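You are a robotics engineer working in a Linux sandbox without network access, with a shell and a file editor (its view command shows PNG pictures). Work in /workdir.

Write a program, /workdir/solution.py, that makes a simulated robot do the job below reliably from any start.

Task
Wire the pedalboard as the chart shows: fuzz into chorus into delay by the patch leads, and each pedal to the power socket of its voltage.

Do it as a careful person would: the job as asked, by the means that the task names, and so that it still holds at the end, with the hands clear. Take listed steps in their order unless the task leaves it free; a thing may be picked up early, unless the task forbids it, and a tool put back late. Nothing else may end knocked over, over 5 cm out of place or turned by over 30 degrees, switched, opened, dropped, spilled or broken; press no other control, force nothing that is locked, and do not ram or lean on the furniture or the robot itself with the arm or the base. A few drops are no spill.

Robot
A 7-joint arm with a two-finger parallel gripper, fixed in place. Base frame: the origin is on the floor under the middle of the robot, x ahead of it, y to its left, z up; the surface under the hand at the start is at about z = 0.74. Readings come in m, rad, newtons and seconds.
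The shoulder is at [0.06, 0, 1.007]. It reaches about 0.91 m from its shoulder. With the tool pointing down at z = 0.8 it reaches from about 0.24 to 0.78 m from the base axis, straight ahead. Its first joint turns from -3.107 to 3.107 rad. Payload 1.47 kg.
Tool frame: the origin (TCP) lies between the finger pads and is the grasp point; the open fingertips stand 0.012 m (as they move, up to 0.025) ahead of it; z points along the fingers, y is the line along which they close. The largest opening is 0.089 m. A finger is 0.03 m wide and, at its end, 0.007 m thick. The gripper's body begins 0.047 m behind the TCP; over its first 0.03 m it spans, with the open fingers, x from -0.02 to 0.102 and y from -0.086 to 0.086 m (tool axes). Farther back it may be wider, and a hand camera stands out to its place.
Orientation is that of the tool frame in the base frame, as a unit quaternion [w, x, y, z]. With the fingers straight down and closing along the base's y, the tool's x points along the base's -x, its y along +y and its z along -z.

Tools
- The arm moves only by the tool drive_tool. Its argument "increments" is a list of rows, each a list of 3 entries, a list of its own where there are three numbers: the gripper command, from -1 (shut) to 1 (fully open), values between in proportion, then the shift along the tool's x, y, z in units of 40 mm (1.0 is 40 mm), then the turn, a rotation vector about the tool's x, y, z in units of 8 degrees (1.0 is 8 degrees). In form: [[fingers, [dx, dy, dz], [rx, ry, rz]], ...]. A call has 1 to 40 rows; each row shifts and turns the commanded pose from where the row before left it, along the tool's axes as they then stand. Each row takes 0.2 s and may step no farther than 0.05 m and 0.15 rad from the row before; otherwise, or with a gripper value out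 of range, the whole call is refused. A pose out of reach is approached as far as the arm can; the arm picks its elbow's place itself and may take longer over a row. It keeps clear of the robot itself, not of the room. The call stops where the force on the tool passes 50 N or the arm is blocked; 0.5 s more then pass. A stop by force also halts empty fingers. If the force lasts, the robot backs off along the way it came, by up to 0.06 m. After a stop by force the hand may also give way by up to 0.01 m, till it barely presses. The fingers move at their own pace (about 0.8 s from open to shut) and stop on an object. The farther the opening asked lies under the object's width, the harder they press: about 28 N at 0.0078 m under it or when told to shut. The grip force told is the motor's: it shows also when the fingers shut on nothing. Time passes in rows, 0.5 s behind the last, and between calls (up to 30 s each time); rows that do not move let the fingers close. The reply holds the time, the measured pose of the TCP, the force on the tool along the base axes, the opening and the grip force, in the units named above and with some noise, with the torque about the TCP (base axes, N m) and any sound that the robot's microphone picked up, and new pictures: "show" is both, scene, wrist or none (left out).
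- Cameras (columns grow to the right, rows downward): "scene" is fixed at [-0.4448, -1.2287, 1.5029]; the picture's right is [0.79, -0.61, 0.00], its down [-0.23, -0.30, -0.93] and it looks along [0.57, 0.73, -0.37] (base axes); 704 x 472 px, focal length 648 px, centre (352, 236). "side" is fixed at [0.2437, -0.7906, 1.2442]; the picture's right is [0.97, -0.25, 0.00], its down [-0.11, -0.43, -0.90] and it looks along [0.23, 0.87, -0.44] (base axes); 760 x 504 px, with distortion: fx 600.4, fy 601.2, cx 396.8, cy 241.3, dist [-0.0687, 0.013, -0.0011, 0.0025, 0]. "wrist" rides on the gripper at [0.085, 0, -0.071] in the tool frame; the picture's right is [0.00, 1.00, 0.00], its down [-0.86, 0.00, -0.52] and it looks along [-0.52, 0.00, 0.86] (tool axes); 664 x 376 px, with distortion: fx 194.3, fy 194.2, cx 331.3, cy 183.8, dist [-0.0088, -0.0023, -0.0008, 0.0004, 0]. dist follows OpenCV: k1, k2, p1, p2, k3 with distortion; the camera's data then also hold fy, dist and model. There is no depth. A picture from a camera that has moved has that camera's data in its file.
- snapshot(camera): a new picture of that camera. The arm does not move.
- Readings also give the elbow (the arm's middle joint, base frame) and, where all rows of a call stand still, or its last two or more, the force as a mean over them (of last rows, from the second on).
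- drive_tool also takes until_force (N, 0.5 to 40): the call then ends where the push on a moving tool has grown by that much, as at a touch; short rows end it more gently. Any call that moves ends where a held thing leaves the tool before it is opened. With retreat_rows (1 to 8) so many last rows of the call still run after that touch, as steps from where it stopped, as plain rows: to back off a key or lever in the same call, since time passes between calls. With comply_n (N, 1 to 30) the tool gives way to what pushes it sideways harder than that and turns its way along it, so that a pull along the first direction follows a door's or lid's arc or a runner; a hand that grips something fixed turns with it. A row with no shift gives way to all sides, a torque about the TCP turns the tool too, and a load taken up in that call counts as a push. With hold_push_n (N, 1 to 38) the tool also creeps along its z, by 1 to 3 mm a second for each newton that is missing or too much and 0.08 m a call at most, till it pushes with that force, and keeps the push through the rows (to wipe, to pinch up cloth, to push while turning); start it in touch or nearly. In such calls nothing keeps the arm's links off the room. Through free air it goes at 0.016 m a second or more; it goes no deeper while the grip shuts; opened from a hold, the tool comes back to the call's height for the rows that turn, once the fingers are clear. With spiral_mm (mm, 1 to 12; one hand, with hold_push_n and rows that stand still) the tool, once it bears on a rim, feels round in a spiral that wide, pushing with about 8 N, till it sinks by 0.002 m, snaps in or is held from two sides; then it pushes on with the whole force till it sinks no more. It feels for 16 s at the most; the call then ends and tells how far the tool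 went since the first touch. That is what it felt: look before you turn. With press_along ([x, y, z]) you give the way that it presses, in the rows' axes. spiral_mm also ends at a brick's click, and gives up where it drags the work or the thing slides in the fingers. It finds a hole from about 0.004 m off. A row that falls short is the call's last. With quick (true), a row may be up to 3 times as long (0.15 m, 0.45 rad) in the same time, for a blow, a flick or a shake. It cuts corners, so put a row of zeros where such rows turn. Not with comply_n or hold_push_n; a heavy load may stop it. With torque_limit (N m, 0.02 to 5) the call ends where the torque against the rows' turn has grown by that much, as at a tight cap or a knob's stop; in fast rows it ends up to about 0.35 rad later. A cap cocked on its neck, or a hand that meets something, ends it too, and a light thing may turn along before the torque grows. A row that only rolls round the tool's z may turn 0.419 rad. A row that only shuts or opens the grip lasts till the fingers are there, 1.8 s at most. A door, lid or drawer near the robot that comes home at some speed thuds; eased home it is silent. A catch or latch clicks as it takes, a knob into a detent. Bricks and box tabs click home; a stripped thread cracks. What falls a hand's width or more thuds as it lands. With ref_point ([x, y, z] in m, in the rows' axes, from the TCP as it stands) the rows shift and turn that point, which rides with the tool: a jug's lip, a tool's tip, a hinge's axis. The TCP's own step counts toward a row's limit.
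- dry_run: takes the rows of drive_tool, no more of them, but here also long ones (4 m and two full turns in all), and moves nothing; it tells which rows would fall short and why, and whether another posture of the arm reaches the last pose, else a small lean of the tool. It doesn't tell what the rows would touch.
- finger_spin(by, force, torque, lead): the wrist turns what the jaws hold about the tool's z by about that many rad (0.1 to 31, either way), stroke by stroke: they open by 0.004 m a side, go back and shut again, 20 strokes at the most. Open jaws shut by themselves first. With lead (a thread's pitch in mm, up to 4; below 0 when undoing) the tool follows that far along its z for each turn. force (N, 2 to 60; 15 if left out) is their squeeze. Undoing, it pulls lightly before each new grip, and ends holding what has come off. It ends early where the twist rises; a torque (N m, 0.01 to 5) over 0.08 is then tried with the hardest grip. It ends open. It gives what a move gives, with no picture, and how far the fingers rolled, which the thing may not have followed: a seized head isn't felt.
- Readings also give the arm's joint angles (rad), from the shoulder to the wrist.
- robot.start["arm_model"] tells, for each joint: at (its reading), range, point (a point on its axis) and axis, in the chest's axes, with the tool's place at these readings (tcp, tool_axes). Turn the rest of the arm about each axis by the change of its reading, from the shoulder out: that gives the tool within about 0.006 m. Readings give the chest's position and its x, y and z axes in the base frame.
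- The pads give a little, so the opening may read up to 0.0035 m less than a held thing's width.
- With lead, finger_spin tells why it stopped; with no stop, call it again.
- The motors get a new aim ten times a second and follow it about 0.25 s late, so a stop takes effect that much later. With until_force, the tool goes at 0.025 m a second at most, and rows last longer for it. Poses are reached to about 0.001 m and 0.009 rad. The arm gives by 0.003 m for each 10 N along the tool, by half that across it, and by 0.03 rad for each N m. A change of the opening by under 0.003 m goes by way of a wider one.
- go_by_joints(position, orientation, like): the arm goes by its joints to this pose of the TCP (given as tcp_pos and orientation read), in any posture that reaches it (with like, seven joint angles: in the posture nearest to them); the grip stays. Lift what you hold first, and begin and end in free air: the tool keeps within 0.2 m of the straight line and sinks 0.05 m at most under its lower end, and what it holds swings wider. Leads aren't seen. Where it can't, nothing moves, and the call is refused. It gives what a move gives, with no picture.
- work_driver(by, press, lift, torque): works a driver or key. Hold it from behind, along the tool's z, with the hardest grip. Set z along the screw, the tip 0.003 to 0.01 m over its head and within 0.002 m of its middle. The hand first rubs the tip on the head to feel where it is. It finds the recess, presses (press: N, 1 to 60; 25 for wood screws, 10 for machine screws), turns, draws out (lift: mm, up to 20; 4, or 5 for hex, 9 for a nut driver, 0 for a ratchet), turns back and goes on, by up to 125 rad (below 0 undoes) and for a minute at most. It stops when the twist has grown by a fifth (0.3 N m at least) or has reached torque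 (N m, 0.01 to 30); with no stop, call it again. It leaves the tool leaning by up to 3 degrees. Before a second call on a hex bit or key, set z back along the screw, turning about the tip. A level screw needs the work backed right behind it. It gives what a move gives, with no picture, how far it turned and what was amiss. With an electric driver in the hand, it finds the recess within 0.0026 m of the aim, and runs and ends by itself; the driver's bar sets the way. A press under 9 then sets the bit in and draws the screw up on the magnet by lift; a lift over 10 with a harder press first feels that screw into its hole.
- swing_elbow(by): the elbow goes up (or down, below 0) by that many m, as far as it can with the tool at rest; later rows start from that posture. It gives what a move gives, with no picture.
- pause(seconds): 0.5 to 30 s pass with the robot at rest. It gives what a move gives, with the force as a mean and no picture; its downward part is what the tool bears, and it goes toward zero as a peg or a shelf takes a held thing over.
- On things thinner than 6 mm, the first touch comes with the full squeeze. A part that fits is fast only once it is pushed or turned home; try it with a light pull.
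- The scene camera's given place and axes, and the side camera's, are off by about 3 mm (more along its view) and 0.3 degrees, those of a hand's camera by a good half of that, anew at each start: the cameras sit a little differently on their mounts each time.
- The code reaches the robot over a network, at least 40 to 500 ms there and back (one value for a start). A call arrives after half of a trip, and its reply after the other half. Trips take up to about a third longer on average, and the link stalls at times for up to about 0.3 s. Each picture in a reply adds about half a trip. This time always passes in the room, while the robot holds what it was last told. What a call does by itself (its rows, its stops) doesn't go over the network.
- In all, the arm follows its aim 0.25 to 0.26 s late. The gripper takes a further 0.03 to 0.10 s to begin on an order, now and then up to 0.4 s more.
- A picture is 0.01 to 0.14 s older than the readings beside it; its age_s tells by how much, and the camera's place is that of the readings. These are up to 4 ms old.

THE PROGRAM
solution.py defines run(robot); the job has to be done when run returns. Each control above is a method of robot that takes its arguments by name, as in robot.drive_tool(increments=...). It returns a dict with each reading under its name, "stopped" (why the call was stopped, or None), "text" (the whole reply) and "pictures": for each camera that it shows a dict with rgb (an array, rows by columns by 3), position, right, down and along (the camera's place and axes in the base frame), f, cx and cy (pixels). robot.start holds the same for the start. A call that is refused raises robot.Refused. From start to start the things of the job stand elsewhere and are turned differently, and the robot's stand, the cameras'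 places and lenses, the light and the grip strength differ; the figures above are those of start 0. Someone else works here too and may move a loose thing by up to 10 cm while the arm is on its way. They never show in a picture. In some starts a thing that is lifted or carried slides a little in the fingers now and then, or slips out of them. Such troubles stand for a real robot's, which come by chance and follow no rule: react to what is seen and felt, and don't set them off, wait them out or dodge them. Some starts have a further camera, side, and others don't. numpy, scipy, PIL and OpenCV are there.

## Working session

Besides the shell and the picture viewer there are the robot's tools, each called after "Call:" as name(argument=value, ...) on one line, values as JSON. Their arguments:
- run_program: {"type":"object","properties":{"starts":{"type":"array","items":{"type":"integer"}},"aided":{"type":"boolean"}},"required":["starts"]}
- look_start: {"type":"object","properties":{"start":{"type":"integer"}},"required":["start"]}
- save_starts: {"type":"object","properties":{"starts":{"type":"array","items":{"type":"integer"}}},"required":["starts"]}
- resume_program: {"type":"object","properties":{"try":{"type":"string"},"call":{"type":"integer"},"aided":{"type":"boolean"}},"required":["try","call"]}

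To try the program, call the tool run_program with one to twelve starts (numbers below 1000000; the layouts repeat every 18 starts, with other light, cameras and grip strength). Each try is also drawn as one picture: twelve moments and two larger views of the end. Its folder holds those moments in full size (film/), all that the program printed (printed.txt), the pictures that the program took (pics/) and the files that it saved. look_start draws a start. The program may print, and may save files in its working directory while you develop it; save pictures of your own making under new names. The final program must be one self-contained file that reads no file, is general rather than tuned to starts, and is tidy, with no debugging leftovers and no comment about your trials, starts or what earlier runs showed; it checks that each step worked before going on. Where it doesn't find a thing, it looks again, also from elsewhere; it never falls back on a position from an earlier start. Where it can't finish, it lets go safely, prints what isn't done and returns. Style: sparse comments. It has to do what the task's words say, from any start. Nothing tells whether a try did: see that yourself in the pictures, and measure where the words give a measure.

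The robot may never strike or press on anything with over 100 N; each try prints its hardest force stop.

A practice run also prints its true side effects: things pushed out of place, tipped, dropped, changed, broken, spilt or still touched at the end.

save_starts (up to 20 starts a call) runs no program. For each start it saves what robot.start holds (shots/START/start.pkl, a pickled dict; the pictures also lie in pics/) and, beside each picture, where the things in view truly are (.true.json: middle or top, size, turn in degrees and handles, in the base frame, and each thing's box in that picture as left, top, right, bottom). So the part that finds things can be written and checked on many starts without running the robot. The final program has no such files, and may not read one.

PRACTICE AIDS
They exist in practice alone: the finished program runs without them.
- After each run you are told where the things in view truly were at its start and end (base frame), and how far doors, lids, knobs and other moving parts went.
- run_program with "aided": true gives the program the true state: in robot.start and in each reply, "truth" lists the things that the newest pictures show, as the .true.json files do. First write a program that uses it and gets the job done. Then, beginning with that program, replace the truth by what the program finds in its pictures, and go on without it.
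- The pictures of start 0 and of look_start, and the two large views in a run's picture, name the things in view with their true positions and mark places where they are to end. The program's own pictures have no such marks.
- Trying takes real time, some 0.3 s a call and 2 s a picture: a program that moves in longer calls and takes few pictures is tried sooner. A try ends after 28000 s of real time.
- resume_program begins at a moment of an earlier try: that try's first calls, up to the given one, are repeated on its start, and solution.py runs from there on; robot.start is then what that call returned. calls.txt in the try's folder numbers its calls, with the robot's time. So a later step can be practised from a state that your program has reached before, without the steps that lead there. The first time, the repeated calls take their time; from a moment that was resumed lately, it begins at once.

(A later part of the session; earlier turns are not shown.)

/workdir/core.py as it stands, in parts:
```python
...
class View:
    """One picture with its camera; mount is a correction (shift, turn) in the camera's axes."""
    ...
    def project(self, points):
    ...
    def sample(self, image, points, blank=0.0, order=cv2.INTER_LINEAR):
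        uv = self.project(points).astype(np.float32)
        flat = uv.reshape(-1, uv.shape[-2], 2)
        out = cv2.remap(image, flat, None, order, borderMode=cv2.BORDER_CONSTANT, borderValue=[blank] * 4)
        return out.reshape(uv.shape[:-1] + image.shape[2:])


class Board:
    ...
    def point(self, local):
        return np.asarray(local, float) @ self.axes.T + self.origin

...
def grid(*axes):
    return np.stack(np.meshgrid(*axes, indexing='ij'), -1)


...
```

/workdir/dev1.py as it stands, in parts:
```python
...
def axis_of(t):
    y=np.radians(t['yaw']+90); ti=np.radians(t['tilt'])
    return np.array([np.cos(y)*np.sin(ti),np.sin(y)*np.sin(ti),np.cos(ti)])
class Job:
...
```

```bash
cd /workdir; sed -i 's/np.sin(y)\*np.sin(ti),np.cos(ti)\])/np.sin(y)*np.sin(ti),-np.cos(ti)])/' dev1.py; cat > ds.py <<'E'
import pickle
from core import *
from dev1 import axis_of
def load(p):
    d=pickle.load(open(f'/workdir/runs/{p}/log.pkl','rb'))
    x,y,z,h=d['board']; b=Board(x,y,h,z)
    return d['log'],b,d['mount']
RUNS=['007_start0','008_start2','008_start8','008_start15']
def shots(p):
    log,b,m=load(p)
    return [(i,tag,View(r['pictures']['wrist'],m),r) for i,(tag,r) in enumerate(log) if r.get('pictures') and 'wrist' in r['pictures']],b
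E
cat > t1.py <<'E'
from ds import *
for p in RUNS:
    log,b,m=load(p)
    last={}
    print(p)
    for i,(tag,r) in enumerate(log):
        if tag not in('start','survey','over','overview'): break
        for t in r.get('truth',[]):
            k=t['name']; c=np.array(t['centre'])
            if k in last and np.linalg.norm(c-last[k])>0.003: print('  ',i,tag,k,last[k],c)
            last[k]=c
    print(list(last))
S,b=shots(RUNS[1]); print([(i,t) for i,t,v,r in S])
E
python3 t1.py
```

```text
007_start0
   0 start yellow patch plug [0.479 0.079 0.747] [0.501 0.032 0.747]
   0 start red patch plug [ 0.457 -0.109  0.747] [ 0.448 -0.161  0.747]
   0 start black power plug [0.502 0.214 0.746] [0.515 0.164 0.746]
   0 start white power plug [ 0.53  -0.05   0.746] [ 0.538 -0.102  0.746]
   0 start blue power plug [ 0.505 -0.269  0.746] [ 0.474 -0.311  0.746]
   1 survey yellow patch plug [0.501 0.032 0.747] [0.479 0.079 0.747]
   1 survey yellow patch plug [0.479 0.079 0.747] [0.501 0.032 0.747]
   1 survey red patch plug [ 0.448 -0.161  0.747] [ 0.457 -0.109  0.747]
   1 survey red patch plug [ 0.457 -0.109  0.747] [ 0.448 -0.161  0.747]
   1 survey black power plug [0.515 0.164 0.746] [0.502 0.214 0.746]
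   1 survey black power plug [0.502 0.214 0.746] [0.515 0.164 0.746]
   1 survey white power plug [ 0.538 -0.102  0.746] [ 0.53  -0.05   0.746]
   1 survey white power plug [ 0.53  -0.05   0.746] [ 0.538 -0.102  0.746]
   1 survey blue power plug [ 0.474 -0.311  0.746] [ 0.505 -0.269  0.746]
   1 survey blue power plug [ 0.505 -0.269  0.746] [ 0.474 -0.311  0.746]
   2 survey yellow patch plug [0.501 0.032 0.747] [0.479 0.079 0.747]
   2 survey yellow patch plug [0.479 0.079 0.747] [0.501 0.032 0.747]
   2 survey red patch plug [ 0.448 -0.161  0.747] [ 0.457 -0.109  0.747]
   2 survey red patch plug [ 0.457 -0.109  0.747] [ 0.448 -0.161  0.747]
   2 survey black power plug [0.515 0.164 0.746] [0.502 0.214 0.746]
   2 survey black power plug [0.502 0.214 0.746] [0.515 0.164 0.746]
   2 survey white power plug [ 0.538 -0.102  0.746] [ 0.53  -0.05   0.746]
   2 survey white power plug [ 0.53  -0.05   0.746] [ 0.538 -0.102  0.746]
   2 survey blue power plug [ 0.474 -0.311  0.746] [ 0.505 -0.269  0.746]
   2 survey blue power plug [ 0.505 -0.269  0.746] [ 0.474 -0.311  0.746]
   3 survey yellow patch plug [0.501 0.032 0.747] [0.479 0.079 0.747]
   3 survey yellow patch plug [0.479 0.079 0.747] [0.501 0.032 0.747]
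   3 survey red patch plug [ 0.448 -0.161  0.747] [ 0.457 -0.109  0.747]
   3 survey red patch plug [ 0.457 -0.109  0.747] [ 0.448 -0.161  0.747]
   3 survey black power plug [0.515 0.164 0.746] [0.502 0.214 0.746]
   3 survey black power plug [0.502 0.214 0.746] [0.515 0.164 0.746]
   3 survey white power plug [ 0.538 -0.102  0.746] [ 0.53  -0.05   0.746]
   3 survey white power plug [ 0.53  -0.05   0.746] [ 0.538 -0.102  0.746]
   3 survey blue power plug [ 0.474 -0.311  0.746] [ 0.505 -0.269  0.746]
   3 survey blue power plug [ 0.505 -0.269  0.746] [ 0.474 -0.311  0.746]
   4 survey yellow patch plug [0.501 0.032 0.747] [0.479 0.079 0.747]
   4 survey yellow patch plug [0.479 0.079 0.747] [0.501 0.032 0.747]
   4 survey red patch plug [ 0.448 -0.161  0.747] [ 0.457 -0.109  0.747]
   4 survey red patch plug [ 0.457 -0.109  0.747] [ 0.448 -0.161  0.747]
   4 survey black power plug [0.515 0.164 0.746] [0.502 0.214 0.746]
   4 survey black power plug [0.502 0.214 0.746] [0.515 0.164 0.746]
   4 survey white power plug [ 0.538 -0.102  0.746] [ 0.53  -0.05   0.746]
   4 survey white power plug [ 0.53  -0.05   0.746] [ 0.538 -0.102  0.746]
   4 survey blue power plug [ 0.474 -0.311  0.746] [ 0.505 -0.269  0.746]
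   4 survey blue power plug [ 0.505 -0.269  0.746] [ 0.474 -0.311  0.746]
   5 survey yellow patch plug [0.501 0.032 0.747] [0.479 0.079 0.747]
   5 survey yellow patch plug [0.479 0.079 0.747] [0.501 0.032 0.747]
   5 survey red patch plug [ 0.448 -0.161  0.747] [ 0.457 -0.109  0.747]
   5 survey red patch plug [ 0.457 -0.109  0.747] [ 0.448 -0.161  0.747]
   5 survey black power plug [0.515 0.164 0.746] [0.502 0.214 0.746]
   5 survey black power plug [0.502 0.214 0.746] [0.515 0.164 0.746]
   5 survey white power plug [ 0.538 -0.102  0.746] [ 0.53  -0.05   0.746]
   5 survey white power plug [ 0.53  -0.05   0.746] [ 0.538 -0.102  0.746]
   5 survey blue power plug [ 0.474 -0.311  0.746] [ 0.505 -0.269  0.746]
   5 survey blue power plug [ 0.505 -0.269  0.746] [ 0.474 -0.311  0.746]
   6 survey yellow patch plug [0.501 0.032 0.747] [0.479 0.079 0.747]
   6 survey yellow patch plug [0.479 0.079 0.747] [0.501 0.032 0.747]
   6 survey red patch plug [ 0.448 -0.161  0.747] [ 0.457 -0.109  0.747]
   6 survey red patch plug [ 0.457 -0.109  0.747] [ 0.448 -0.161  0.747]
   6 survey black power plug [0.515 0.164 0.746] [0.502 0.214 0.746]
   6 survey black power plug [0.502 0.214 0.746] [0.515 0.164 0.746]
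   6 survey white power plug [ 0.538 -0.102  0.746] [ 0.53  -0.05   0.746]
   6 survey white power plug [ 0.53  -0.05   0.746] [ 0.538 -0.102  0.746]
   6 survey blue power plug [ 0.474 -0.311  0.746] [ 0.505 -0.269  0.746]
   6 survey blue power plug [ 0.505 -0.269  0.746] [ 0.474 -0.311  0.746]
   7 survey yellow patch plug [0.501 0.032 0.747] [0.479 0.079 0.747]
   7 survey yellow patch plug [0.479 0.079 0.747] [0.501 0.032 0.747]
   7 survey red patch plug [ 0.448 -0.161  0.747] [ 0.457 -0.109  0.747]
   7 survey red patch plug [ 0.457 -0.109  0.747] [ 0.448 -0.161  0.747]
   7 survey black power plug [0.515 0.164 0.746] [0.502 0.214 0.746]
   7 survey black power plug [0.502 0.214 0.746] [0.515 0.164 0.746]
   7 survey white power plug [ 0.538 -0.102  0.746] [ 0.53  -0.05   0.746]
   7 survey white power plug [ 0.53  -0.05   0.746] [ 0.538 -0.102  0.746]
   7 survey blue power plug [ 0.474 -0.311  0.746] [ 0.505 -0.269  0.746]
   7 survey blue power plug [ 0.505 -0.269  0.746] [ 0.474 -0.311  0.746]
   8 survey yellow patch plug [0.501 0.032 0.747] [0.479 0.079 0.747]
   8 survey yellow patch plug [0.479 0.079 0.747] [0.501 0.032 0.747]
   8 survey red patch plug [ 0.448 -0.161  0.747] [ 0.457 -0.109  0.747]
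   8 survey red patch plug [ 0.457 -0.109  0.747] [ 0.448 -0.161  0.747]
   8 survey black power plug [0.515 0.164 0.746] [0.502 0.214 0.746]
   8 survey black power plug [0.502 0.214 0.746] [0.515 0.164 0.746]
   8 survey white power plug [ 0.538 -0.102  0.746] [ 0.53  -0.05   0.746]
   8 survey white power plug [ 0.53  -0.05   0.746] [ 0.538 -0.102  0.746]
   8 survey blue power plug [ 0.474 -0.311  0.746] [ 0.505 -0.269  0.746]
   8 survey blue power plug [ 0.505 -0.269  0.746] [ 0.474 -0.311  0.746]
   9 survey yellow patch plug [0.501 0.032 0.747] [0.479 0.079 0.747]
   9 survey yellow patch plug [0.479 0.079 0.747] [0.501 0.032 0.747]
   9 survey red patch plug [ 0.448 -0.161  0.747] [ 0.457 -0.109  0.747]
   9 survey red patch plug [ 0.457 -0.109  0.747] [ 0.448 -0.161  0.747]
   9 survey black power plug [0.515 0.164 0.746] [0.502 0.214 0.746]
   9 survey black power plug [0.502 0.214 0.746] [0.515 0.164 0.746]
   9 survey white power plug [ 0.538 -0.102  0.746] [ 0.53  -0.05   0.746]
   9 survey white power plug [ 0.53  -0.05   0.746] [ 0.538 -0.102  0.746]
   9 survey blue power plug [ 0.474 -0.311  0.746] [ 0.505 -0.269  0.746]
   9 survey blue power plug [ 0.505 -0.269  0.746] [ 0.474 -0.311  0.746]
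   10 survey yellow patch plug [0.501 0.032 0.747] [0.479 0.079 0.747]
   10 survey yellow patch plug [0.479 0.079 0.747] [0.501 0.032 0.747]
   10 survey red patch plug [ 0.448 -0.161  0.747] [ 0.457 -0.109  0.747]
   10 survey red patch plug [ 0.457 -0.109  0.747] [ 0.448 -0.161  0.747]
   10 survey black power plug [0.515 0.164 0.746] [0.502 0.214 0.746]
   10 survey black power plug [0.502 0.214 0.746] [0.515 0.164 0.746]
   10 survey white power plug [ 0.538 -0.102  0.746] [ 0.53  -0.05   0.746]
   10 survey white power plug [ 0.53  -0.05   0.746] [ 0.538 -0.102  0.746]
   10 survey blue power plug [ 0.474 -0.311  0.746] [ 0.505 -0.269  0.746]
   10 survey blue power plug [ 0.505 -0.269  0.746] [ 0.474 -0.311  0.746]
   11 survey yellow patch plug [0.501 0.032 0.747] [0.479 0.079 0.747]
   11 survey yellow patch plug [0.479 0.079 0.747] [0.501 0.032 0.747]
   11 survey red patch plug [ 0.448 -0.161  0.747] [ 0.457 -0.109  0.747]
   11 survey red patch plug [ 0.457 -0.109  0.747] [ 0.448 -0.161  0.747]
   11 survey black power plug [0.515 0.164 0.746] [0.502 0.214 0.746]
   11 survey black power plug [0.502 0.214 0.746] [0.515 0.164 0.746]
   11 survey white power plug [ 0.538 -0.102  0.746] [ 0.53  -0.05   0.746]
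   11 survey white power plug [ 0.53  -0.05   0.746] [ 0.538 -0.102  0.746]
   11 survey blue power plug [ 0.474 -0.311  0.746] [ 0.505 -0.269  0.746]
   11 survey blue power plug [ 0.505 -0.269  0.746] [ 0.474 -0.311  0.746]
   12 survey yellow patch plug [0.501 0.032 0.747] [0.479 0.079 0.747]
   12 survey yellow patch plug [0.479 0.079 0.747] [0.501 0.032 0.747]
   12 survey red patch plug [ 0.448 -0.161  0.747] [ 0.457 -0.109  0.747]
   12 survey red patch plug [ 0.457 -0.109  0.747] [ 0.448 -0.161  0.747]
   12 survey black power plug [0.515 0.164 0.746] [0.502 0.214 0.746]
   12 survey black power plug [0.502 0.214 0.746] [0.515 0.164 0.746]
   12 survey white power plug [ 0.538 -0.102  0.746] [ 0.53  -0.05   0.746]
   12 survey white power plug [ 0.53  -0.05   0.746] [ 0.538 -0.102  0.746]
   12 survey blue power plug [ 0.474 -0.311  0.746] [ 0.505 -0.269  0.746]
   12 survey blue power plug [ 0.505 -0.269  0.746] [ 0.474 -0.311  0.746]
   13 survey yellow patch plug [0.501 0.032 0.747] [0.479 0.079 0.747]
   13 survey yellow patch plug [0.479 0.079 0.747] [0.501 0.032 0.747]
   13 survey red patch plug [ 0.448 -0.161  0.747] [ 0.457 -0.109  0.747]
   13 survey red patch plug [ 0.457 -0.109  0.747] [ 0.448 -0.161  0.747]
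   13 survey black power plug [0.515 0.164 0.746] [0.502 0.214 0.746]
   13 survey black power plug [0.502 0.214 0.746] [0.515 0.164 0.746]
   13 survey white power plug [ 0.538 -0.102  0.746] [ 0.53  -0.05   0.746]
   13 survey white power plug [ 0.53  -0.05   0.746] [ 0.538 -0.102  0.746]
   13 survey blue power plug [ 0.474 -0.311  0.746] [ 0.505 -0.269  0.746]
   13 survey blue power plug [ 0.505 -0.269  0.746] [ 0.474 -0.311  0.746]
   14 survey yellow patch plug [0.501 0.032 0.747] [0.479 0.079 0.747]
   14 survey yellow patch plug [0.479 0.079 0.747] [0.501 0.032 0.747]
   14 survey red patch plug [ 0.448 -0.161  0.747] [ 0.457 -0.109  0.747]
   14 survey red patch plug [ 0.457 -0.109  0.747] [ 0.448 -0.161  0.747]
   14 survey black power plug [0.515 0.164 0.746] [0.502 0.214 0.746]
   14 survey black power plug [0.502 0.214 0.746] [0.515 0.164 0.746]
   14 survey white power plug [ 0.538 -0.102  0.746] [ 0.53  -0.05   0.746]
   14 survey white power plug [ 0.53  -0.05   0.746] [ 0.538 -0.102  0.746]
   14 survey blue power plug [ 0.474 -0.311  0.746] [ 0.505 -0.269  0.746]
   14 survey blue power plug [ 0.505 -0.269  0.746] [ 0.474 -0.311  0.746]
   15 survey yellow patch plug [0.501 0.032 0.747] [0.479 0.079 0.747]
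   15 survey yellow patch plug [0.479 0.079 0.747] [0.501 0.032 0.747]
   15 survey red patch plug [ 0.448 -0.161  0.747] [ 0.457 -0.109  0.747]
   15 survey red patch plug [ 0.457 -0.109  0.747] [ 0.448 -0.161  0.747]
   15 survey black power plug [0.515 0.164 0.746] [0.502 0.214 0.746]
   15 survey black power plug [0.502 0.214 0.746] [0.515 0.164 0.746]
   15 survey white power plug [ 0.538 -0.102  0.746] [ 0.53  -0.05   0.746]
   15 survey white power plug [ 0.53  -0.05   0.746] [ 0.538 -0.102  0.746]
   15 survey blue power plug [ 0.474 -0.311  0.746] [ 0.505 -0.269  0.746]
   15 survey blue power plug [ 0.505 -0.269  0.746] [ 0.474 -0.311  0.746]
   16 survey yellow patch plug [0.501 0.032 0.747] [0.479 0.079 0.747]
   16 survey yellow patch plug [0.479 0.079 0.747] [0.501 0.032 0.747]
   16 survey red patch plug [ 0.448 -0.161  0.747] [ 0.457 -0.109  0.747]
   16 survey red patch plug [ 0.457 -0.109  0.747] [ 0.448 -0.161  0.747]
   16 survey black power plug [0.515 0.164 0.746] [0.502 0.214 0.746]
   16 survey black power plug [0.502 0.214 0.746] [0.515 0.164 0.746]
   16 survey white power plug [ 0.538 -0.102  0.746] [ 0.53  -0.05   0.746]
   16 survey white power plug [ 0.53  -0.05   0.746] [ 0.538 -0.102  0.746]
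   16 survey blue power plug [ 0.474 -0.311  0.746] [ 0.505 -0.269  0.746]
   16 survey blue power plug [ 0.505 -0.269  0.746] [ 0.474 -0.311  0.746]
   17 survey yellow patch plug [0.501 0.032 0.747] [0.479 0.079 0.747]
   17 survey yellow patch plug [0.479 0.079 0.747] [0.501 0.032 0.747]
   17 survey red patch plug [ 0.448 -0.161  0.747] [ 0.457 -0.109  0.747]
   17 survey red patch plug [ 0.457 -0.109  0.747] [ 0.448 -0.161  0.747]
   17 survey black power plug [0.515 0.164 0.746] [0.502 0.214 0.746]
   17 survey black power plug [0.502 0.214 0.746] [0.515 0.164 0.746]
   17 survey white power plug [ 0.538 -0.102  0.746] [ 0.53  -0.05   0.746]
   17 survey white power plug [ 0.53  -0.05   0.746] [ 0.538 -0.102  0.746]
   17 survey blue power plug [ 0.474 -0.311  0.746] [ 0.505 -0.269  0.746]
   17 survey blue power plug [ 0.505 -0.269  0.746] [ 0.474 -0.311  0.746]
   18 survey yellow patch plug [0.501 0.032 0.747] [0.479 0.079 0.747]
   18 survey yellow patch plug [0.479 0.079 0.747] [0.501 0.032 0.747]
   18 survey red patch plug [ 0.448 -0.161  0.747] [ 0.457 -0.109  0.747]
   18 survey red patch plug [ 0.457 -0.109  0.747] [ 0.448 -0.161  0.747]
   18 survey black power plug [0.515 0.164 0.746] [0.502 0.214 0.746]
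   18 survey black power plug [0.502 0.214 0.746] [0.515 0.164 0.746]
   18 survey white power plug [ 0.538 -0.102  0.746] [ 0.53  -0.05   0.746]
   18 survey white power plug [ 0.53  -0.05   0.746] [ 0.538 -0.102  0.746]
   18 survey blue power plug [ 0.474 -0.311  0.746] [ 0.505 -0.269  0.746]
   18 survey blue power plug [ 0.505 -0.269  0.746] [ 0.474 -0.311  0.746]
   19 overview yellow patch plug [0.501 0.032 0.747] [0.479 0.079 0.747]
   19 overview yellow patch plug [0.479 0.079 0.747] [0.501 0.032 0.747]
   19 overview red patch plug [ 0.448 -0.161  0.747] [ 0.457 -0.109  0.747]
   19 overview red patch plug [ 0.457 -0.109  0.747] [ 0.448 -0.161  0.747]
   19 overview black power plug [0.515 0.164 0.746] [0.502 0.214 0.746]
   19 overview black power plug [0.502 0.214 0.746] [0.515 0.164 0.746]
   19 overview white power plug [ 0.538 -0.102  0.746] [ 0.53  -0.05   0.746]
   19 overview white power plug [ 0.53  -0.05   0.746] [ 0.538 -0.102  0.746]
   19 overview blue power plug [ 0.474 -0.311  0.746] [ 0.505 -0.269  0.746]
   19 overview blue power plug [ 0.505 -0.269  0.746] [ 0.474 -0.311  0.746]
   20 overview yellow patch plug [0.501 0.032 0.747] [0.479 0.079 0.747]
   20 overview yellow patch plug [0.479 0.079 0.747] [0.501 0.032 0.747]
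   20 overview red patch plug [ 0.448 -0.161  0.747] [ 0.457 -0.109  0.747]
   20 overview red patch plug [ 0.457 -0.109  0.747] [ 0.448 -0.161  0.747]
   20 overview black power plug [0.515 0.164 0.746] [0.502 0.214 0.746]
   20 overview black power plug [0.502 0.214 0.746] [0.515 0.164 0.746]
   20 overview white power plug [ 0.538 -0.102  0.746] [ 0.53  -0.05   0.746]
   20 overview white power plug [ 0.53  -0.05   0.746] [ 0.538 -0.102  0.746]
   20 overview blue power plug [ 0.474 -0.311  0.746] [ 0.505 -0.269  0.746]
   20 overview blue power plug [ 0.505 -0.269  0.746] [ 0.474 -0.311  0.746]
   21 overview yellow patch plug [0.501 0.032 0.747] [0.479 0.079 0.747]
< truncated lines 208-657 >
...wer plug [0.497 0.206 0.746] [0.549 0.2   0.746]
   1 survey yellow patch plug [0.305 0.446 0.747] [0.255 0.461 0.747]
   1 survey yellow patch plug [0.255 0.461 0.747] [0.305 0.446 0.747]
   1 survey red patch plug [0.443 0.284 0.747] [0.399 0.312 0.747]
   1 survey red patch plug [0.399 0.312 0.747] [0.443 0.284 0.747]
   1 survey black power plug [0.247 0.547 0.746] [0.21  0.583 0.746]
   1 survey black power plug [0.21  0.583 0.746] [0.247 0.547 0.746]
   1 survey white power plug [0.406 0.395 0.746] [0.36  0.419 0.746]
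   1 survey white power plug [0.36  0.419 0.746] [0.406 0.395 0.746]
   1 survey blue power plug [0.549 0.2   0.746] [0.497 0.206 0.746]
   1 survey blue power plug [0.497 0.206 0.746] [0.549 0.2   0.746]
   2 survey yellow patch plug [0.305 0.446 0.747] [0.255 0.461 0.747]
   2 survey yellow patch plug [0.255 0.461 0.747] [0.305 0.446 0.747]
   2 survey red patch plug [0.443 0.284 0.747] [0.399 0.312 0.747]
   2 survey red patch plug [0.399 0.312 0.747] [0.443 0.284 0.747]
   2 survey black power plug [0.247 0.547 0.746] [0.21  0.583 0.746]
   2 survey black power plug [0.21  0.583 0.746] [0.247 0.547 0.746]
   2 survey white power plug [0.406 0.395 0.746] [0.36  0.419 0.746]
   2 survey white power plug [0.36  0.419 0.746] [0.406 0.395 0.746]
   2 survey blue power plug [0.549 0.2   0.746] [0.497 0.206 0.746]
   2 survey blue power plug [0.497 0.206 0.746] [0.549 0.2   0.746]
   3 survey yellow patch plug [0.305 0.446 0.747] [0.255 0.461 0.747]
   3 survey yellow patch plug [0.255 0.461 0.747] [0.305 0.446 0.747]
   3 survey red patch plug [0.443 0.284 0.747] [0.399 0.312 0.747]
   3 survey red patch plug [0.399 0.312 0.747] [0.443 0.284 0.747]
   3 survey black power plug [0.247 0.547 0.746] [0.21  0.583 0.746]
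   3 survey black power plug [0.21  0.583 0.746] [0.247 0.547 0.746]
   3 survey white power plug [0.406 0.395 0.746] [0.36  0.419 0.746]
   3 survey white power plug [0.36  0.419 0.746] [0.406 0.395 0.746]
   3 survey blue power plug [0.549 0.2   0.746] [0.497 0.206 0.746]
   3 survey blue power plug [0.497 0.206 0.746] [0.549 0.2   0.746]
   4 survey yellow patch plug [0.305 0.446 0.747] [0.255 0.461 0.747]
   4 survey yellow patch plug [0.255 0.461 0.747] [0.305 0.446 0.747]
   4 survey red patch plug [0.443 0.284 0.747] [0.399 0.312 0.747]
   4 survey red patch plug [0.399 0.312 0.747] [0.443 0.284 0.747]
   4 survey black power plug [0.247 0.547 0.746] [0.21  0.583 0.746]
   4 survey black power plug [0.21  0.583 0.746] [0.247 0.547 0.746]
   4 survey white power plug [0.406 0.395 0.746] [0.36  0.419 0.746]
   4 survey white power plug [0.36  0.419 0.746] [0.406 0.395 0.746]
   4 survey blue power plug [0.549 0.2   0.746] [0.497 0.206 0.746]
   4 survey blue power plug [0.497 0.206 0.746] [0.549 0.2   0.746]
   5 survey yellow patch plug [0.305 0.446 0.747] [0.255 0.461 0.747]
   5 survey yellow patch plug [0.255 0.461 0.747] [0.305 0.446 0.747]
   5 survey red patch plug [0.443 0.284 0.747] [0.399 0.312 0.747]
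   5 survey red patch plug [0.399 0.312 0.747] [0.443 0.284 0.747]
   5 survey black power plug [0.247 0.547 0.746] [0.21  0.583 0.746]
   5 survey black power plug [0.21  0.583 0.746] [0.247 0.547 0.746]
   5 survey white power plug [0.406 0.395 0.746] [0.36  0.419 0.746]
   5 survey white power plug [0.36  0.419 0.746] [0.406 0.395 0.746]
   5 survey blue power plug [0.549 0.2   0.746] [0.497 0.206 0.746]
   5 survey blue power plug [0.497 0.206 0.746] [0.549 0.2   0.746]
   6 survey yellow patch plug [0.305 0.446 0.747] [0.255 0.461 0.747]
   6 survey yellow patch plug [0.255 0.461 0.747] [0.305 0.446 0.747]
   6 survey red patch plug [0.443 0.284 0.747] [0.399 0.312 0.747]
   6 survey red patch plug [0.399 0.312 0.747] [0.443 0.284 0.747]
   6 survey black power plug [0.247 0.547 0.746] [0.21  0.583 0.746]
   6 survey black power plug [0.21  0.583 0.746] [0.247 0.547 0.746]
   6 survey white power plug [0.406 0.395 0.746] [0.36  0.419 0.746]
   6 survey white power plug [0.36  0.419 0.746] [0.406 0.395 0.746]
   6 survey blue power plug [0.549 0.2   0.746] [0.497 0.206 0.746]
   6 survey blue power plug [0.497 0.206 0.746] [0.549 0.2   0.746]
   7 survey yellow patch plug [0.305 0.446 0.747] [0.255 0.461 0.747]
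   7 survey yellow patch plug [0.255 0.461 0.747] [0.305 0.446 0.747]
   7 survey red patch plug [0.443 0.284 0.747] [0.399 0.312 0.747]
   7 survey red patch plug [0.399 0.312 0.747] [0.443 0.284 0.747]
   7 survey black power plug [0.247 0.547 0.746] [0.21  0.583 0.746]
   7 survey black power plug [0.21  0.583 0.746] [0.247 0.547 0.746]
   7 survey white power plug [0.406 0.395 0.746] [0.36  0.419 0.746]
   7 survey white power plug [0.36  0.419 0.746] [0.406 0.395 0.746]
   7 survey blue power plug [0.549 0.2   0.746] [0.497 0.206 0.746]
   7 survey blue power plug [0.497 0.206 0.746] [0.549 0.2   0.746]
   8 survey yellow patch plug [0.305 0.446 0.747] [0.255 0.461 0.747]
   8 survey yellow patch plug [0.255 0.461 0.747] [0.305 0.446 0.747]
   8 survey red patch plug [0.443 0.284 0.747] [0.399 0.312 0.747]
   8 survey red patch plug [0.399 0.312 0.747] [0.443 0.284 0.747]
   8 survey black power plug [0.247 0.547 0.746] [0.21  0.583 0.746]
   8 survey black power plug [0.21  0.583 0.746] [0.247 0.547 0.746]
   8 survey white power plug [0.406 0.395 0.746] [0.36  0.419 0.746]
   8 survey white power plug [0.36  0.419 0.746] [0.406 0.395 0.746]
   8 survey blue power plug [0.549 0.2   0.746] [0.497 0.206 0.746]
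   8 survey blue power plug [0.497 0.206 0.746] [0.549 0.2   0.746]
   9 survey yellow patch plug [0.305 0.446 0.747] [0.255 0.461 0.747]
   9 survey yellow patch plug [0.255 0.461 0.747] [0.305 0.446 0.747]
   9 survey red patch plug [0.443 0.284 0.747] [0.399 0.312 0.747]
   9 survey red patch plug [0.399 0.312 0.747] [0.443 0.284 0.747]
   9 survey black power plug [0.247 0.547 0.746] [0.21  0.583 0.746]
   9 survey black power plug [0.21  0.583 0.746] [0.247 0.547 0.746]
   9 survey white power plug [0.406 0.395 0.746] [0.36  0.419 0.746]
   9 survey white power plug [0.36  0.419 0.746] [0.406 0.395 0.746]
   9 survey blue power plug [0.549 0.2   0.746] [0.497 0.206 0.746]
   9 survey blue power plug [0.497 0.206 0.746] [0.549 0.2   0.746]
   10 survey yellow patch plug [0.305 0.446 0.747] [0.255 0.461 0.747]
   10 survey yellow patch plug [0.255 0.461 0.747] [0.305 0.446 0.747]
   10 survey red patch plug [0.443 0.284 0.747] [0.399 0.312 0.747]
   10 survey red patch plug [0.399 0.312 0.747] [0.443 0.284 0.747]
   10 survey black power plug [0.247 0.547 0.746] [0.21  0.583 0.746]
   10 survey black power plug [0.21  0.583 0.746] [0.247 0.547 0.746]
   10 survey white power plug [0.406 0.395 0.746] [0.36  0.419 0.746]
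   10 survey white power plug [0.36  0.419 0.746] [0.406 0.395 0.746]
   10 survey blue power plug [0.549 0.2   0.746] [0.497 0.206 0.746]
   10 survey blue power plug [0.497 0.206 0.746] [0.549 0.2   0.746]
   11 survey yellow patch plug [0.305 0.446 0.747] [0.255 0.461 0.747]
   11 survey yellow patch plug [0.255 0.461 0.747] [0.305 0.446 0.747]
   11 survey red patch plug [0.443 0.284 0.747] [0.399 0.312 0.747]
   11 survey red patch plug [0.399 0.312 0.747] [0.443 0.284 0.747]
   11 survey black power plug [0.247 0.547 0.746] [0.21  0.583 0.746]
   11 survey black power plug [0.21  0.583 0.746] [0.247 0.547 0.746]
   11 survey white power plug [0.406 0.395 0.746] [0.36  0.419 0.746]
   11 survey white power plug [0.36  0.419 0.746] [0.406 0.395 0.746]
   11 survey blue power plug [0.549 0.2   0.746] [0.497 0.206 0.746]
   11 survey blue power plug [0.497 0.206 0.746] [0.549 0.2   0.746]
   12 survey yellow patch plug [0.305 0.446 0.747] [0.255 0.461 0.747]
   12 survey yellow patch plug [0.255 0.461 0.747] [0.305 0.446 0.747]
   12 survey red patch plug [0.443 0.284 0.747] [0.399 0.312 0.747]
   12 survey red patch plug [0.399 0.312 0.747] [0.443 0.284 0.747]
   12 survey black power plug [0.247 0.547 0.746] [0.21  0.583 0.746]
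   12 survey black power plug [0.21  0.583 0.746] [0.247 0.547 0.746]
   12 survey white power plug [0.406 0.395 0.746] [0.36  0.419 0.746]
   12 survey white power plug [0.36  0.419 0.746] [0.406 0.395 0.746]
   12 survey blue power plug [0.549 0.2   0.746] [0.497 0.206 0.746]
   12 survey blue power plug [0.497 0.206 0.746] [0.549 0.2   0.746]
   13 survey yellow patch plug [0.305 0.446 0.747] [0.255 0.461 0.747]
   13 survey yellow patch plug [0.255 0.461 0.747] [0.305 0.446 0.747]
   13 survey red patch plug [0.443 0.284 0.747] [0.399 0.312 0.747]
   13 survey red patch plug [0.399 0.312 0.747] [0.443 0.284 0.747]
   13 survey black power plug [0.247 0.547 0.746] [0.21  0.583 0.746]
   13 survey black power plug [0.21  0.583 0.746] [0.247 0.547 0.746]
   13 survey white power plug [0.406 0.395 0.746] [0.36  0.419 0.746]
   13 survey white power plug [0.36  0.419 0.746] [0.406 0.395 0.746]
   13 survey blue power plug [0.549 0.2   0.746] [0.497 0.206 0.746]
   13 survey blue power plug [0.497 0.206 0.746] [0.549 0.2   0.746]
   14 survey yellow patch plug [0.305 0.446 0.747] [0.255 0.461 0.747]
   14 survey yellow patch plug [0.255 0.461 0.747] [0.305 0.446 0.747]
   14 survey red patch plug [0.443 0.284 0.747] [0.399 0.312 0.747]
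   14 survey red patch plug [0.399 0.312 0.747] [0.443 0.284 0.747]
   14 survey black power plug [0.247 0.547 0.746] [0.21  0.583 0.746]
   14 survey black power plug [0.21  0.583 0.746] [0.247 0.547 0.746]
   14 survey white power plug [0.406 0.395 0.746] [0.36  0.419 0.746]
   14 survey white power plug [0.36  0.419 0.746] [0.406 0.395 0.746]
   14 survey blue power plug [0.549 0.2   0.746] [0.497 0.206 0.746]
   14 survey blue power plug [0.497 0.206 0.746] [0.549 0.2   0.746]
   15 survey yellow patch plug [0.305 0.446 0.747] [0.255 0.461 0.747]
   15 survey yellow patch plug [0.255 0.461 0.747] [0.305 0.446 0.747]
   15 survey red patch plug [0.443 0.284 0.747] [0.399 0.312 0.747]
   15 survey red patch plug [0.399 0.312 0.747] [0.443 0.284 0.747]
   15 survey black power plug [0.247 0.547 0.746] [0.21  0.583 0.746]
   15 survey black power plug [0.21  0.583 0.746] [0.247 0.547 0.746]
   15 survey white power plug [0.406 0.395 0.746] [0.36  0.419 0.746]
   15 survey white power plug [0.36  0.419 0.746] [0.406 0.395 0.746]
   15 survey blue power plug [0.549 0.2   0.746] [0.497 0.206 0.746]
   15 survey blue power plug [0.497 0.206 0.746] [0.549 0.2   0.746]
   16 survey yellow patch plug [0.305 0.446 0.747] [0.255 0.461 0.747]
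   16 survey yellow patch plug [0.255 0.461 0.747] [0.305 0.446 0.747]
   16 survey red patch plug [0.443 0.284 0.747] [0.399 0.312 0.747]
   16 survey red patch plug [0.399 0.312 0.747] [0.443 0.284 0.747]
   16 survey black power plug [0.247 0.547 0.746] [0.21  0.583 0.746]
   16 survey black power plug [0.21  0.583 0.746] [0.247 0.547 0.746]
   16 survey white power plug [0.406 0.395 0.746] [0.36  0.419 0.746]
   16 survey white power plug [0.36  0.419 0.746] [0.406 0.395 0.746]
   16 survey blue power plug [0.549 0.2   0.746] [0.497 0.206 0.746]
   16 survey blue power plug [0.497 0.206 0.746] [0.549 0.2   0.746]
   17 survey yellow patch plug [0.305 0.446 0.747] [0.255 0.461 0.747]
   17 survey yellow patch plug [0.255 0.461 0.747] [0.305 0.446 0.747]
   17 survey red patch plug [0.443 0.284 0.747] [0.399 0.312 0.747]
   17 survey red patch plug [0.399 0.312 0.747] [0.443 0.284 0.747]
   17 survey black power plug [0.247 0.547 0.746] [0.21  0.583 0.746]
   17 survey black power plug [0.21  0.583 0.746] [0.247 0.547 0.746]
   17 survey white power plug [0.406 0.395 0.746] [0.36  0.419 0.746]
   17 survey white power plug [0.36  0.419 0.746] [0.406 0.395 0.746]
   17 survey blue power plug [0.549 0.2   0.746] [0.497 0.206 0.746]
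   17 survey blue power plug [0.497 0.206 0.746] [0.549 0.2   0.746]
   18 survey yellow patch plug [0.305 0.446 0.747] [0.255 0.461 0.747]
   18 survey yellow patch plug [0.255 0.461 0.747] [0.305 0.446 0.747]
   18 survey red patch plug [0.443 0.284 0.747] [0.399 0.312 0.747]
   18 survey red patch plug [0.399 0.312 0.747] [0.443 0.284 0.747]
   18 survey black power plug [0.247 0.547 0.746] [0.21  0.583 0.746]
   18 survey black power plug [0.21  0.583 0.746] [0.247 0.547 0.746]
   18 survey white power plug [0.406 0.395 0.746] [0.36  0.419 0.746]
   18 survey white power plug [0.36  0.419 0.746] [0.406 0.395 0.746]
   18 survey blue power plug [0.549 0.2   0.746] [0.497 0.206 0.746]
   18 survey blue power plug [0.497 0.206 0.746] [0.549 0.2   0.746]
   19 over yellow patch plug [0.305 0.446 0.747] [0.255 0.461 0.747]
   19 over yellow patch plug [0.255 0.461 0.747] [0.305 0.446 0.747]
   19 over red patch plug [0.443 0.284 0.747] [0.399 0.312 0.747]
   19 over red patch plug [0.399 0.312 0.747] [0.443 0.284 0.747]
   19 over black power plug [0.247 0.547 0.746] [0.21  0.583 0.746]
   19 over black power plug [0.21  0.583 0.746] [0.247 0.547 0.746]
   19 over white power plug [0.406 0.395 0.746] [0.36  0.419 0.746]
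   19 over white power plug [0.36  0.419 0.746] [0.406 0.395 0.746]
   19 over blue power plug [0.549 0.2   0.746] [0.497 0.206 0.746]
   19 over blue power plug [0.497 0.206 0.746] [0.549 0.2   0.746]
   20 over yellow patch plug [0.305 0.446 0.747] [0.255 0.461 0.747]
   20 over yellow patch plug [0.255 0.461 0.747] [0.305 0.446 0.747]
   20 over red patch plug [0.443 0.284 0.747] [0.399 0.312 0.747]
   20 over red patch plug [0.399 0.312 0.747] [0.443 0.284 0.747]
   20 over black power plug [0.247 0.547 0.746] [0.21  0.583 0.746]
   20 over black power plug [0.21  0.583 0.746] [0.247 0.547 0.746]
   20 over white power plug [0.406 0.395 0.746] [0.36  0.419 0.746]
   20 over white power plug [0.36  0.419 0.746] [0.406 0.395 0.746]
   20 over blue power plug [0.549 0.2   0.746] [0.497 0.206 0.746]
   20 over blue power plug [0.497 0.206 0.746] [0.549 0.2   0.746]
['yellow patch lead', 'yellow patch plug', 'red patch lead', 'red patch plug', 'black power lead', 'black power plug', 'white power lead', 'white power plug', 'blue power lead', 'blue power plug', 'pickup ring', 'pedalboard']
[(0, 'start'), (4, 'survey'), (6, 'survey'), (8, 'survey'), (10, 'survey'), (12, 'survey'), (14, 'survey'), (16, 'survey'), (18, 'survey'), (19, 'over'), (20, 'over'), (21, 'hover'), (24, 'shut'), (26, 'front'), (29, 'aim'), (31, 'pushed'), (33, 'after'), (34, 'over'), (35, 'over'), (36, 'hover'), (39, 'shut'), (41, 'front'), (45, 'aim'), (47, 'pushed'), (49, 'after'), (50, 'over'), (51, 'over'), (52, 'hover'), (55, 'shut'), (57, 'front'), (61, 'aim'), (63, 'pushed'), (65, 'after'), (66, 'over'), (67, 'over'), (68, 'over'), (69, 'over'), (70, 'hover'), (73, 'shut'), (75, 'front'), (79, 'aim'), (81, 'pushed'), (83, 'after'), (84, 'over'), (85, 'over'), (86, 'over'), (87, 'over'), (88, 'hover'),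 (91, 'shut'), (93, 'front'), (97, 'aim'), (99, 'pushed'), (101, 'after'), (102, 'over'), (103, 'over'), (104, 'over'), (105, 'over'), (106, 'over'), (107, 'over'), (110, 'overview'), (112, 'overview')]
```

```bash
cd /workdir; cat > t2.py <<'E'
import sys
from ds import *
def sheet(ims,cols,out,scale=1):
    h,w=ims[0].shape[:2]; rows=-(-len(ims)//cols); M=np.zeros((rows*h,cols*w,3),np.uint8)
    for i,im in enumerate(ims): M[i//cols*h:i//cols*h+h,i%cols*w:i%cols*w+w]=im
    if scale!=1: M=cv2.resize(M,None,fx=scale,fy=scale,interpolation=cv2.INTER_CUBIC if scale>1 else cv2.INTER_AREA)
    cv2.imwrite(out,M[...,::-1])
if __name__=='__main__':
    S,b=shots(sys.argv[1]); D={i:v for i,t,v,r in S}
    sheet([D[int(i)].rgb for i in sys.argv[2:]],2,'tmp/a.png')
E
python3 t2.py 008_start2 84 85 88 91 93 97
```

```text
(no output)
```

View /workdir/tmp/a.png

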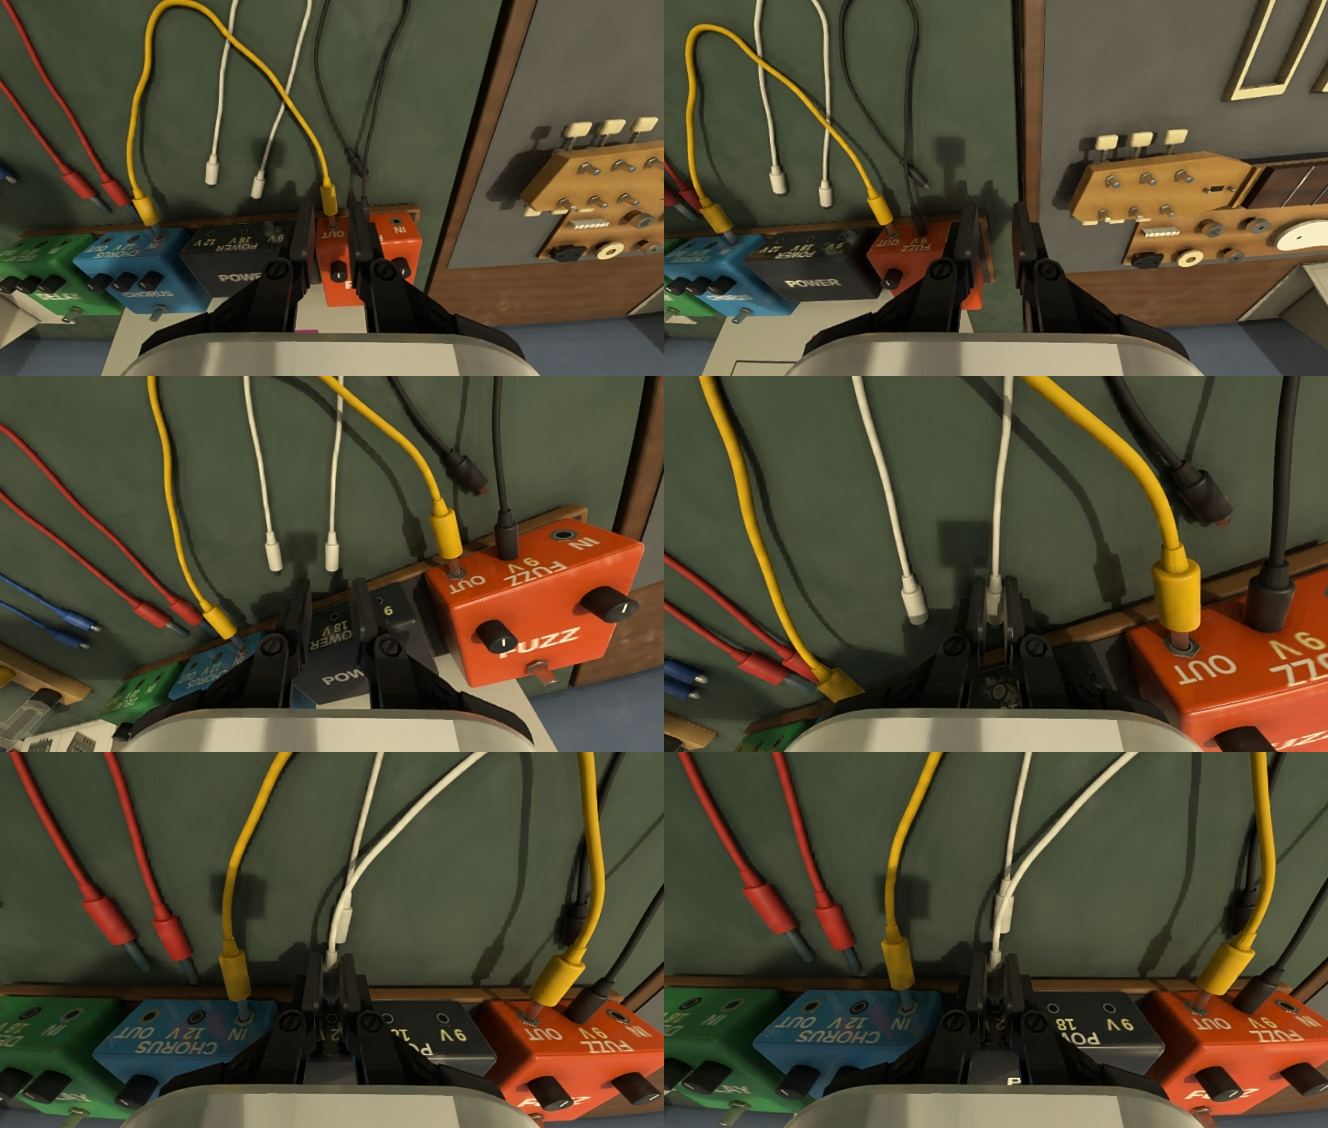

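```bash
cd /workdir; cat > t3.py <<'E'
from ds import *
import glob,json
COL=['yellow','red','black','white','blue']
def feats(v,b):
    L=np.log(cv2.GaussianBlur(v.rgb.astype(np.float32),(0,0),0.7)+6)
    F=np.dstack([L[...,0]-L[...,1],L[...,2]-L[...,1],L.mean(-1)])
    pts=b.point(grid(np.arange(-0.3,-0.03,0.005),np.arange(-0.3,0.27,0.005),[0.])[:,:,0])
    s=v.sample(F,pts,np.nan).reshape(-1,3); s=s[np.isfinite(s).all(1)]
    return F,np.median(s,0),s
im=np.zeros((900,1400,3),np.uint8)
dc=dict(yellow=(0,255,255),red=(0,0,255),black=(160,0,160),white=(255,255,255),blue=(255,100,0),mat=(0,160,0))
def plot(s,c):
    for a,bb,l in s:
        cv2.circle(im,(int(250+a*220),int(400-bb*220)),0,dc[c]); cv2.circle(im,(int(950+(a+bb)*200),int(500-l*250)),0,dc[c])
for p in RUNS:
    S,b=shots(p); st={c:[] for c in COL}; mats=[]; ms=[]
    for i,tag,v,r in S:
        if tag not in('over','overview','hover','survey'): continue
        F,mat,s=feats(v,b); mats.append(mat); ms.append(s[::23]-mat)
        for t in r['truth']:
            if 'plug' not in t['name']: continue
            c=t['name'].split()[0]; ax=axis_of(t); cen=np.array(t['centre'])
            if np.linalg.norm(cen-v.origin)>0.25: continue
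            pts=cen+ax*np.linspace(-0.010,0.003,5)[:,None]
            uv=v.project(pts)
            if uv[:,1].max()>200 and abs(uv[:,0]-331).min()<200: continue
            q=v.sample(F,pts[None],np.nan)[0]-mat; st[c]+=list(q[np.isfinite(q).all(1)])
    print(p,'mat',np.median(mats,0).round(2),np.std(mats,0).round(2))
    ms=np.concatenate(ms); plot(ms,'mat'); print('    mat',np.percentile(ms,[10,50,90],axis=0).T.round(2).tolist())
    for c in COL:
        print('   ',c,len(st[c]),np.percentile(np.array(st[c],float),[10,50,90],axis=0).T.round(2).tolist()); plot(st[c],c)
cv2.imwrite('tmp/a.png',im)
E
python3 t3.py | sed 's/\(\.[0-9][0-9]\)[0-9]*/\1/g'
```

```text
007_start0 mat [-0.05 -0.27  4.38] [0.01 0.   0.1 ]
    mat [[-0.04, -0.0, 0.11], [-0.02, -0.0, 0.03], [-0.43, 0.0, 0.18]]
    yellow 180 [[0.31, 0.35, 0.37], [-1.62, -1.37, -1.04], [-0.12, 0.21, 0.6]]
    red 229 [[1.02, 1.18, 1.23], [-0.05, -0.01, 0.02], [-0.34, -0.07, 0.2]]
    black 124 [[0.14, 0.16, 0.22], [0.04, 0.07, 0.1], [-0.88, -0.34, -0.12]]
    white 185 [[0.12, 0.14, 0.16], [0.03, 0.05, 0.07], [0.4, 0.83, 1.0]]
    blue 95 [[-0.45, -0.4, -0.31], [0.67, 0.71, 0.73], [-0.51, 0.01, 0.22]]
008_start2 mat [-0.08 -0.29  4.28] [0.   0.   0.06]
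    mat [[-0.04, 0.0, 0.14], [-0.02, 0.0, 0.03], [-0.45, -0.01, 0.16]]
    yellow 125 [[0.33, 0.35, 0.38], [-1.63, -1.39, -1.06], [0.01, 0.32, 0.48]]
    red 145 [[1.06, 1.17, 1.25], [-0.03, -0.01, 0.02], [-0.41, -0.02, 0.13]]
    black 114 [[0.14, 0.15, 0.19], [0.05, 0.08, 0.1], [-0.56, -0.37, -0.17]]
    white 155 [[0.13, 0.14, 0.15], [0.05, 0.06, 0.07], [0.69, 0.98, 1.03]]
    blue 85 [[-0.31, -0.22, -0.17], [0.59, 0.63, 0.67], [-0.24, 0.3, 0.41]]
008_start8 mat [-0.06 -0.29  4.58] [0.   0.   0.06]
    mat [[-0.04, -0.0, 0.12], [-0.02, -0.0, 0.05], [-0.49, -0.0, 0.15]]
    yellow 145 [[0.14, 0.29, 0.35], [-1.69, -1.45, -1.14], [0.05, 0.25, 0.4]]
    red 120 [[0.79, 1.11, 1.2], [-0.03, -0.0, 0.06], [-0.31, 0.05, 0.4]]
    black 120 [[0.13, 0.14, 0.16], [0.06, 0.08, 0.11], [-0.44, -0.25, -0.05]]
    white 170 [[0.06, 0.07, 0.14], [0.05, 0.09, 0.16], [0.58, 0.89, 0.96]]
    blue 100 [[-0.4, -0.32, -0.25], [0.63, 0.68, 0.71], [-0.39, 0.15, 0.27]]
008_start15 mat [-0.09 -0.28  4.3 ] [0.   0.   0.06]
    mat [[-0.03, -0.0, 0.13], [-0.02, -0.0, 0.03], [-0.42, -0.0, 0.16]]
    yellow 150 [[0.32, 0.34, 0.36], [-1.67, -1.3, -0.82], [0.04, 0.3, 0.62]]
    red 150 [[0.88, 1.11, 1.25], [-0.04, -0.0, 0.04], [-0.48, 0.01, 0.34]]
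    black 140 [[0.13, 0.15, 0.17], [0.05, 0.08, 0.11], [-0.77, -0.45, -0.28]]
    white 160 [[0.13, 0.14, 0.15], [0.03, 0.06, 0.07], [0.31, 0.88, 1.06]]
    blue 95 [[-0.26, -0.21, -0.15], [0.57, 0.61, 0.65], [-0.22, 0.31, 0.42]]
```

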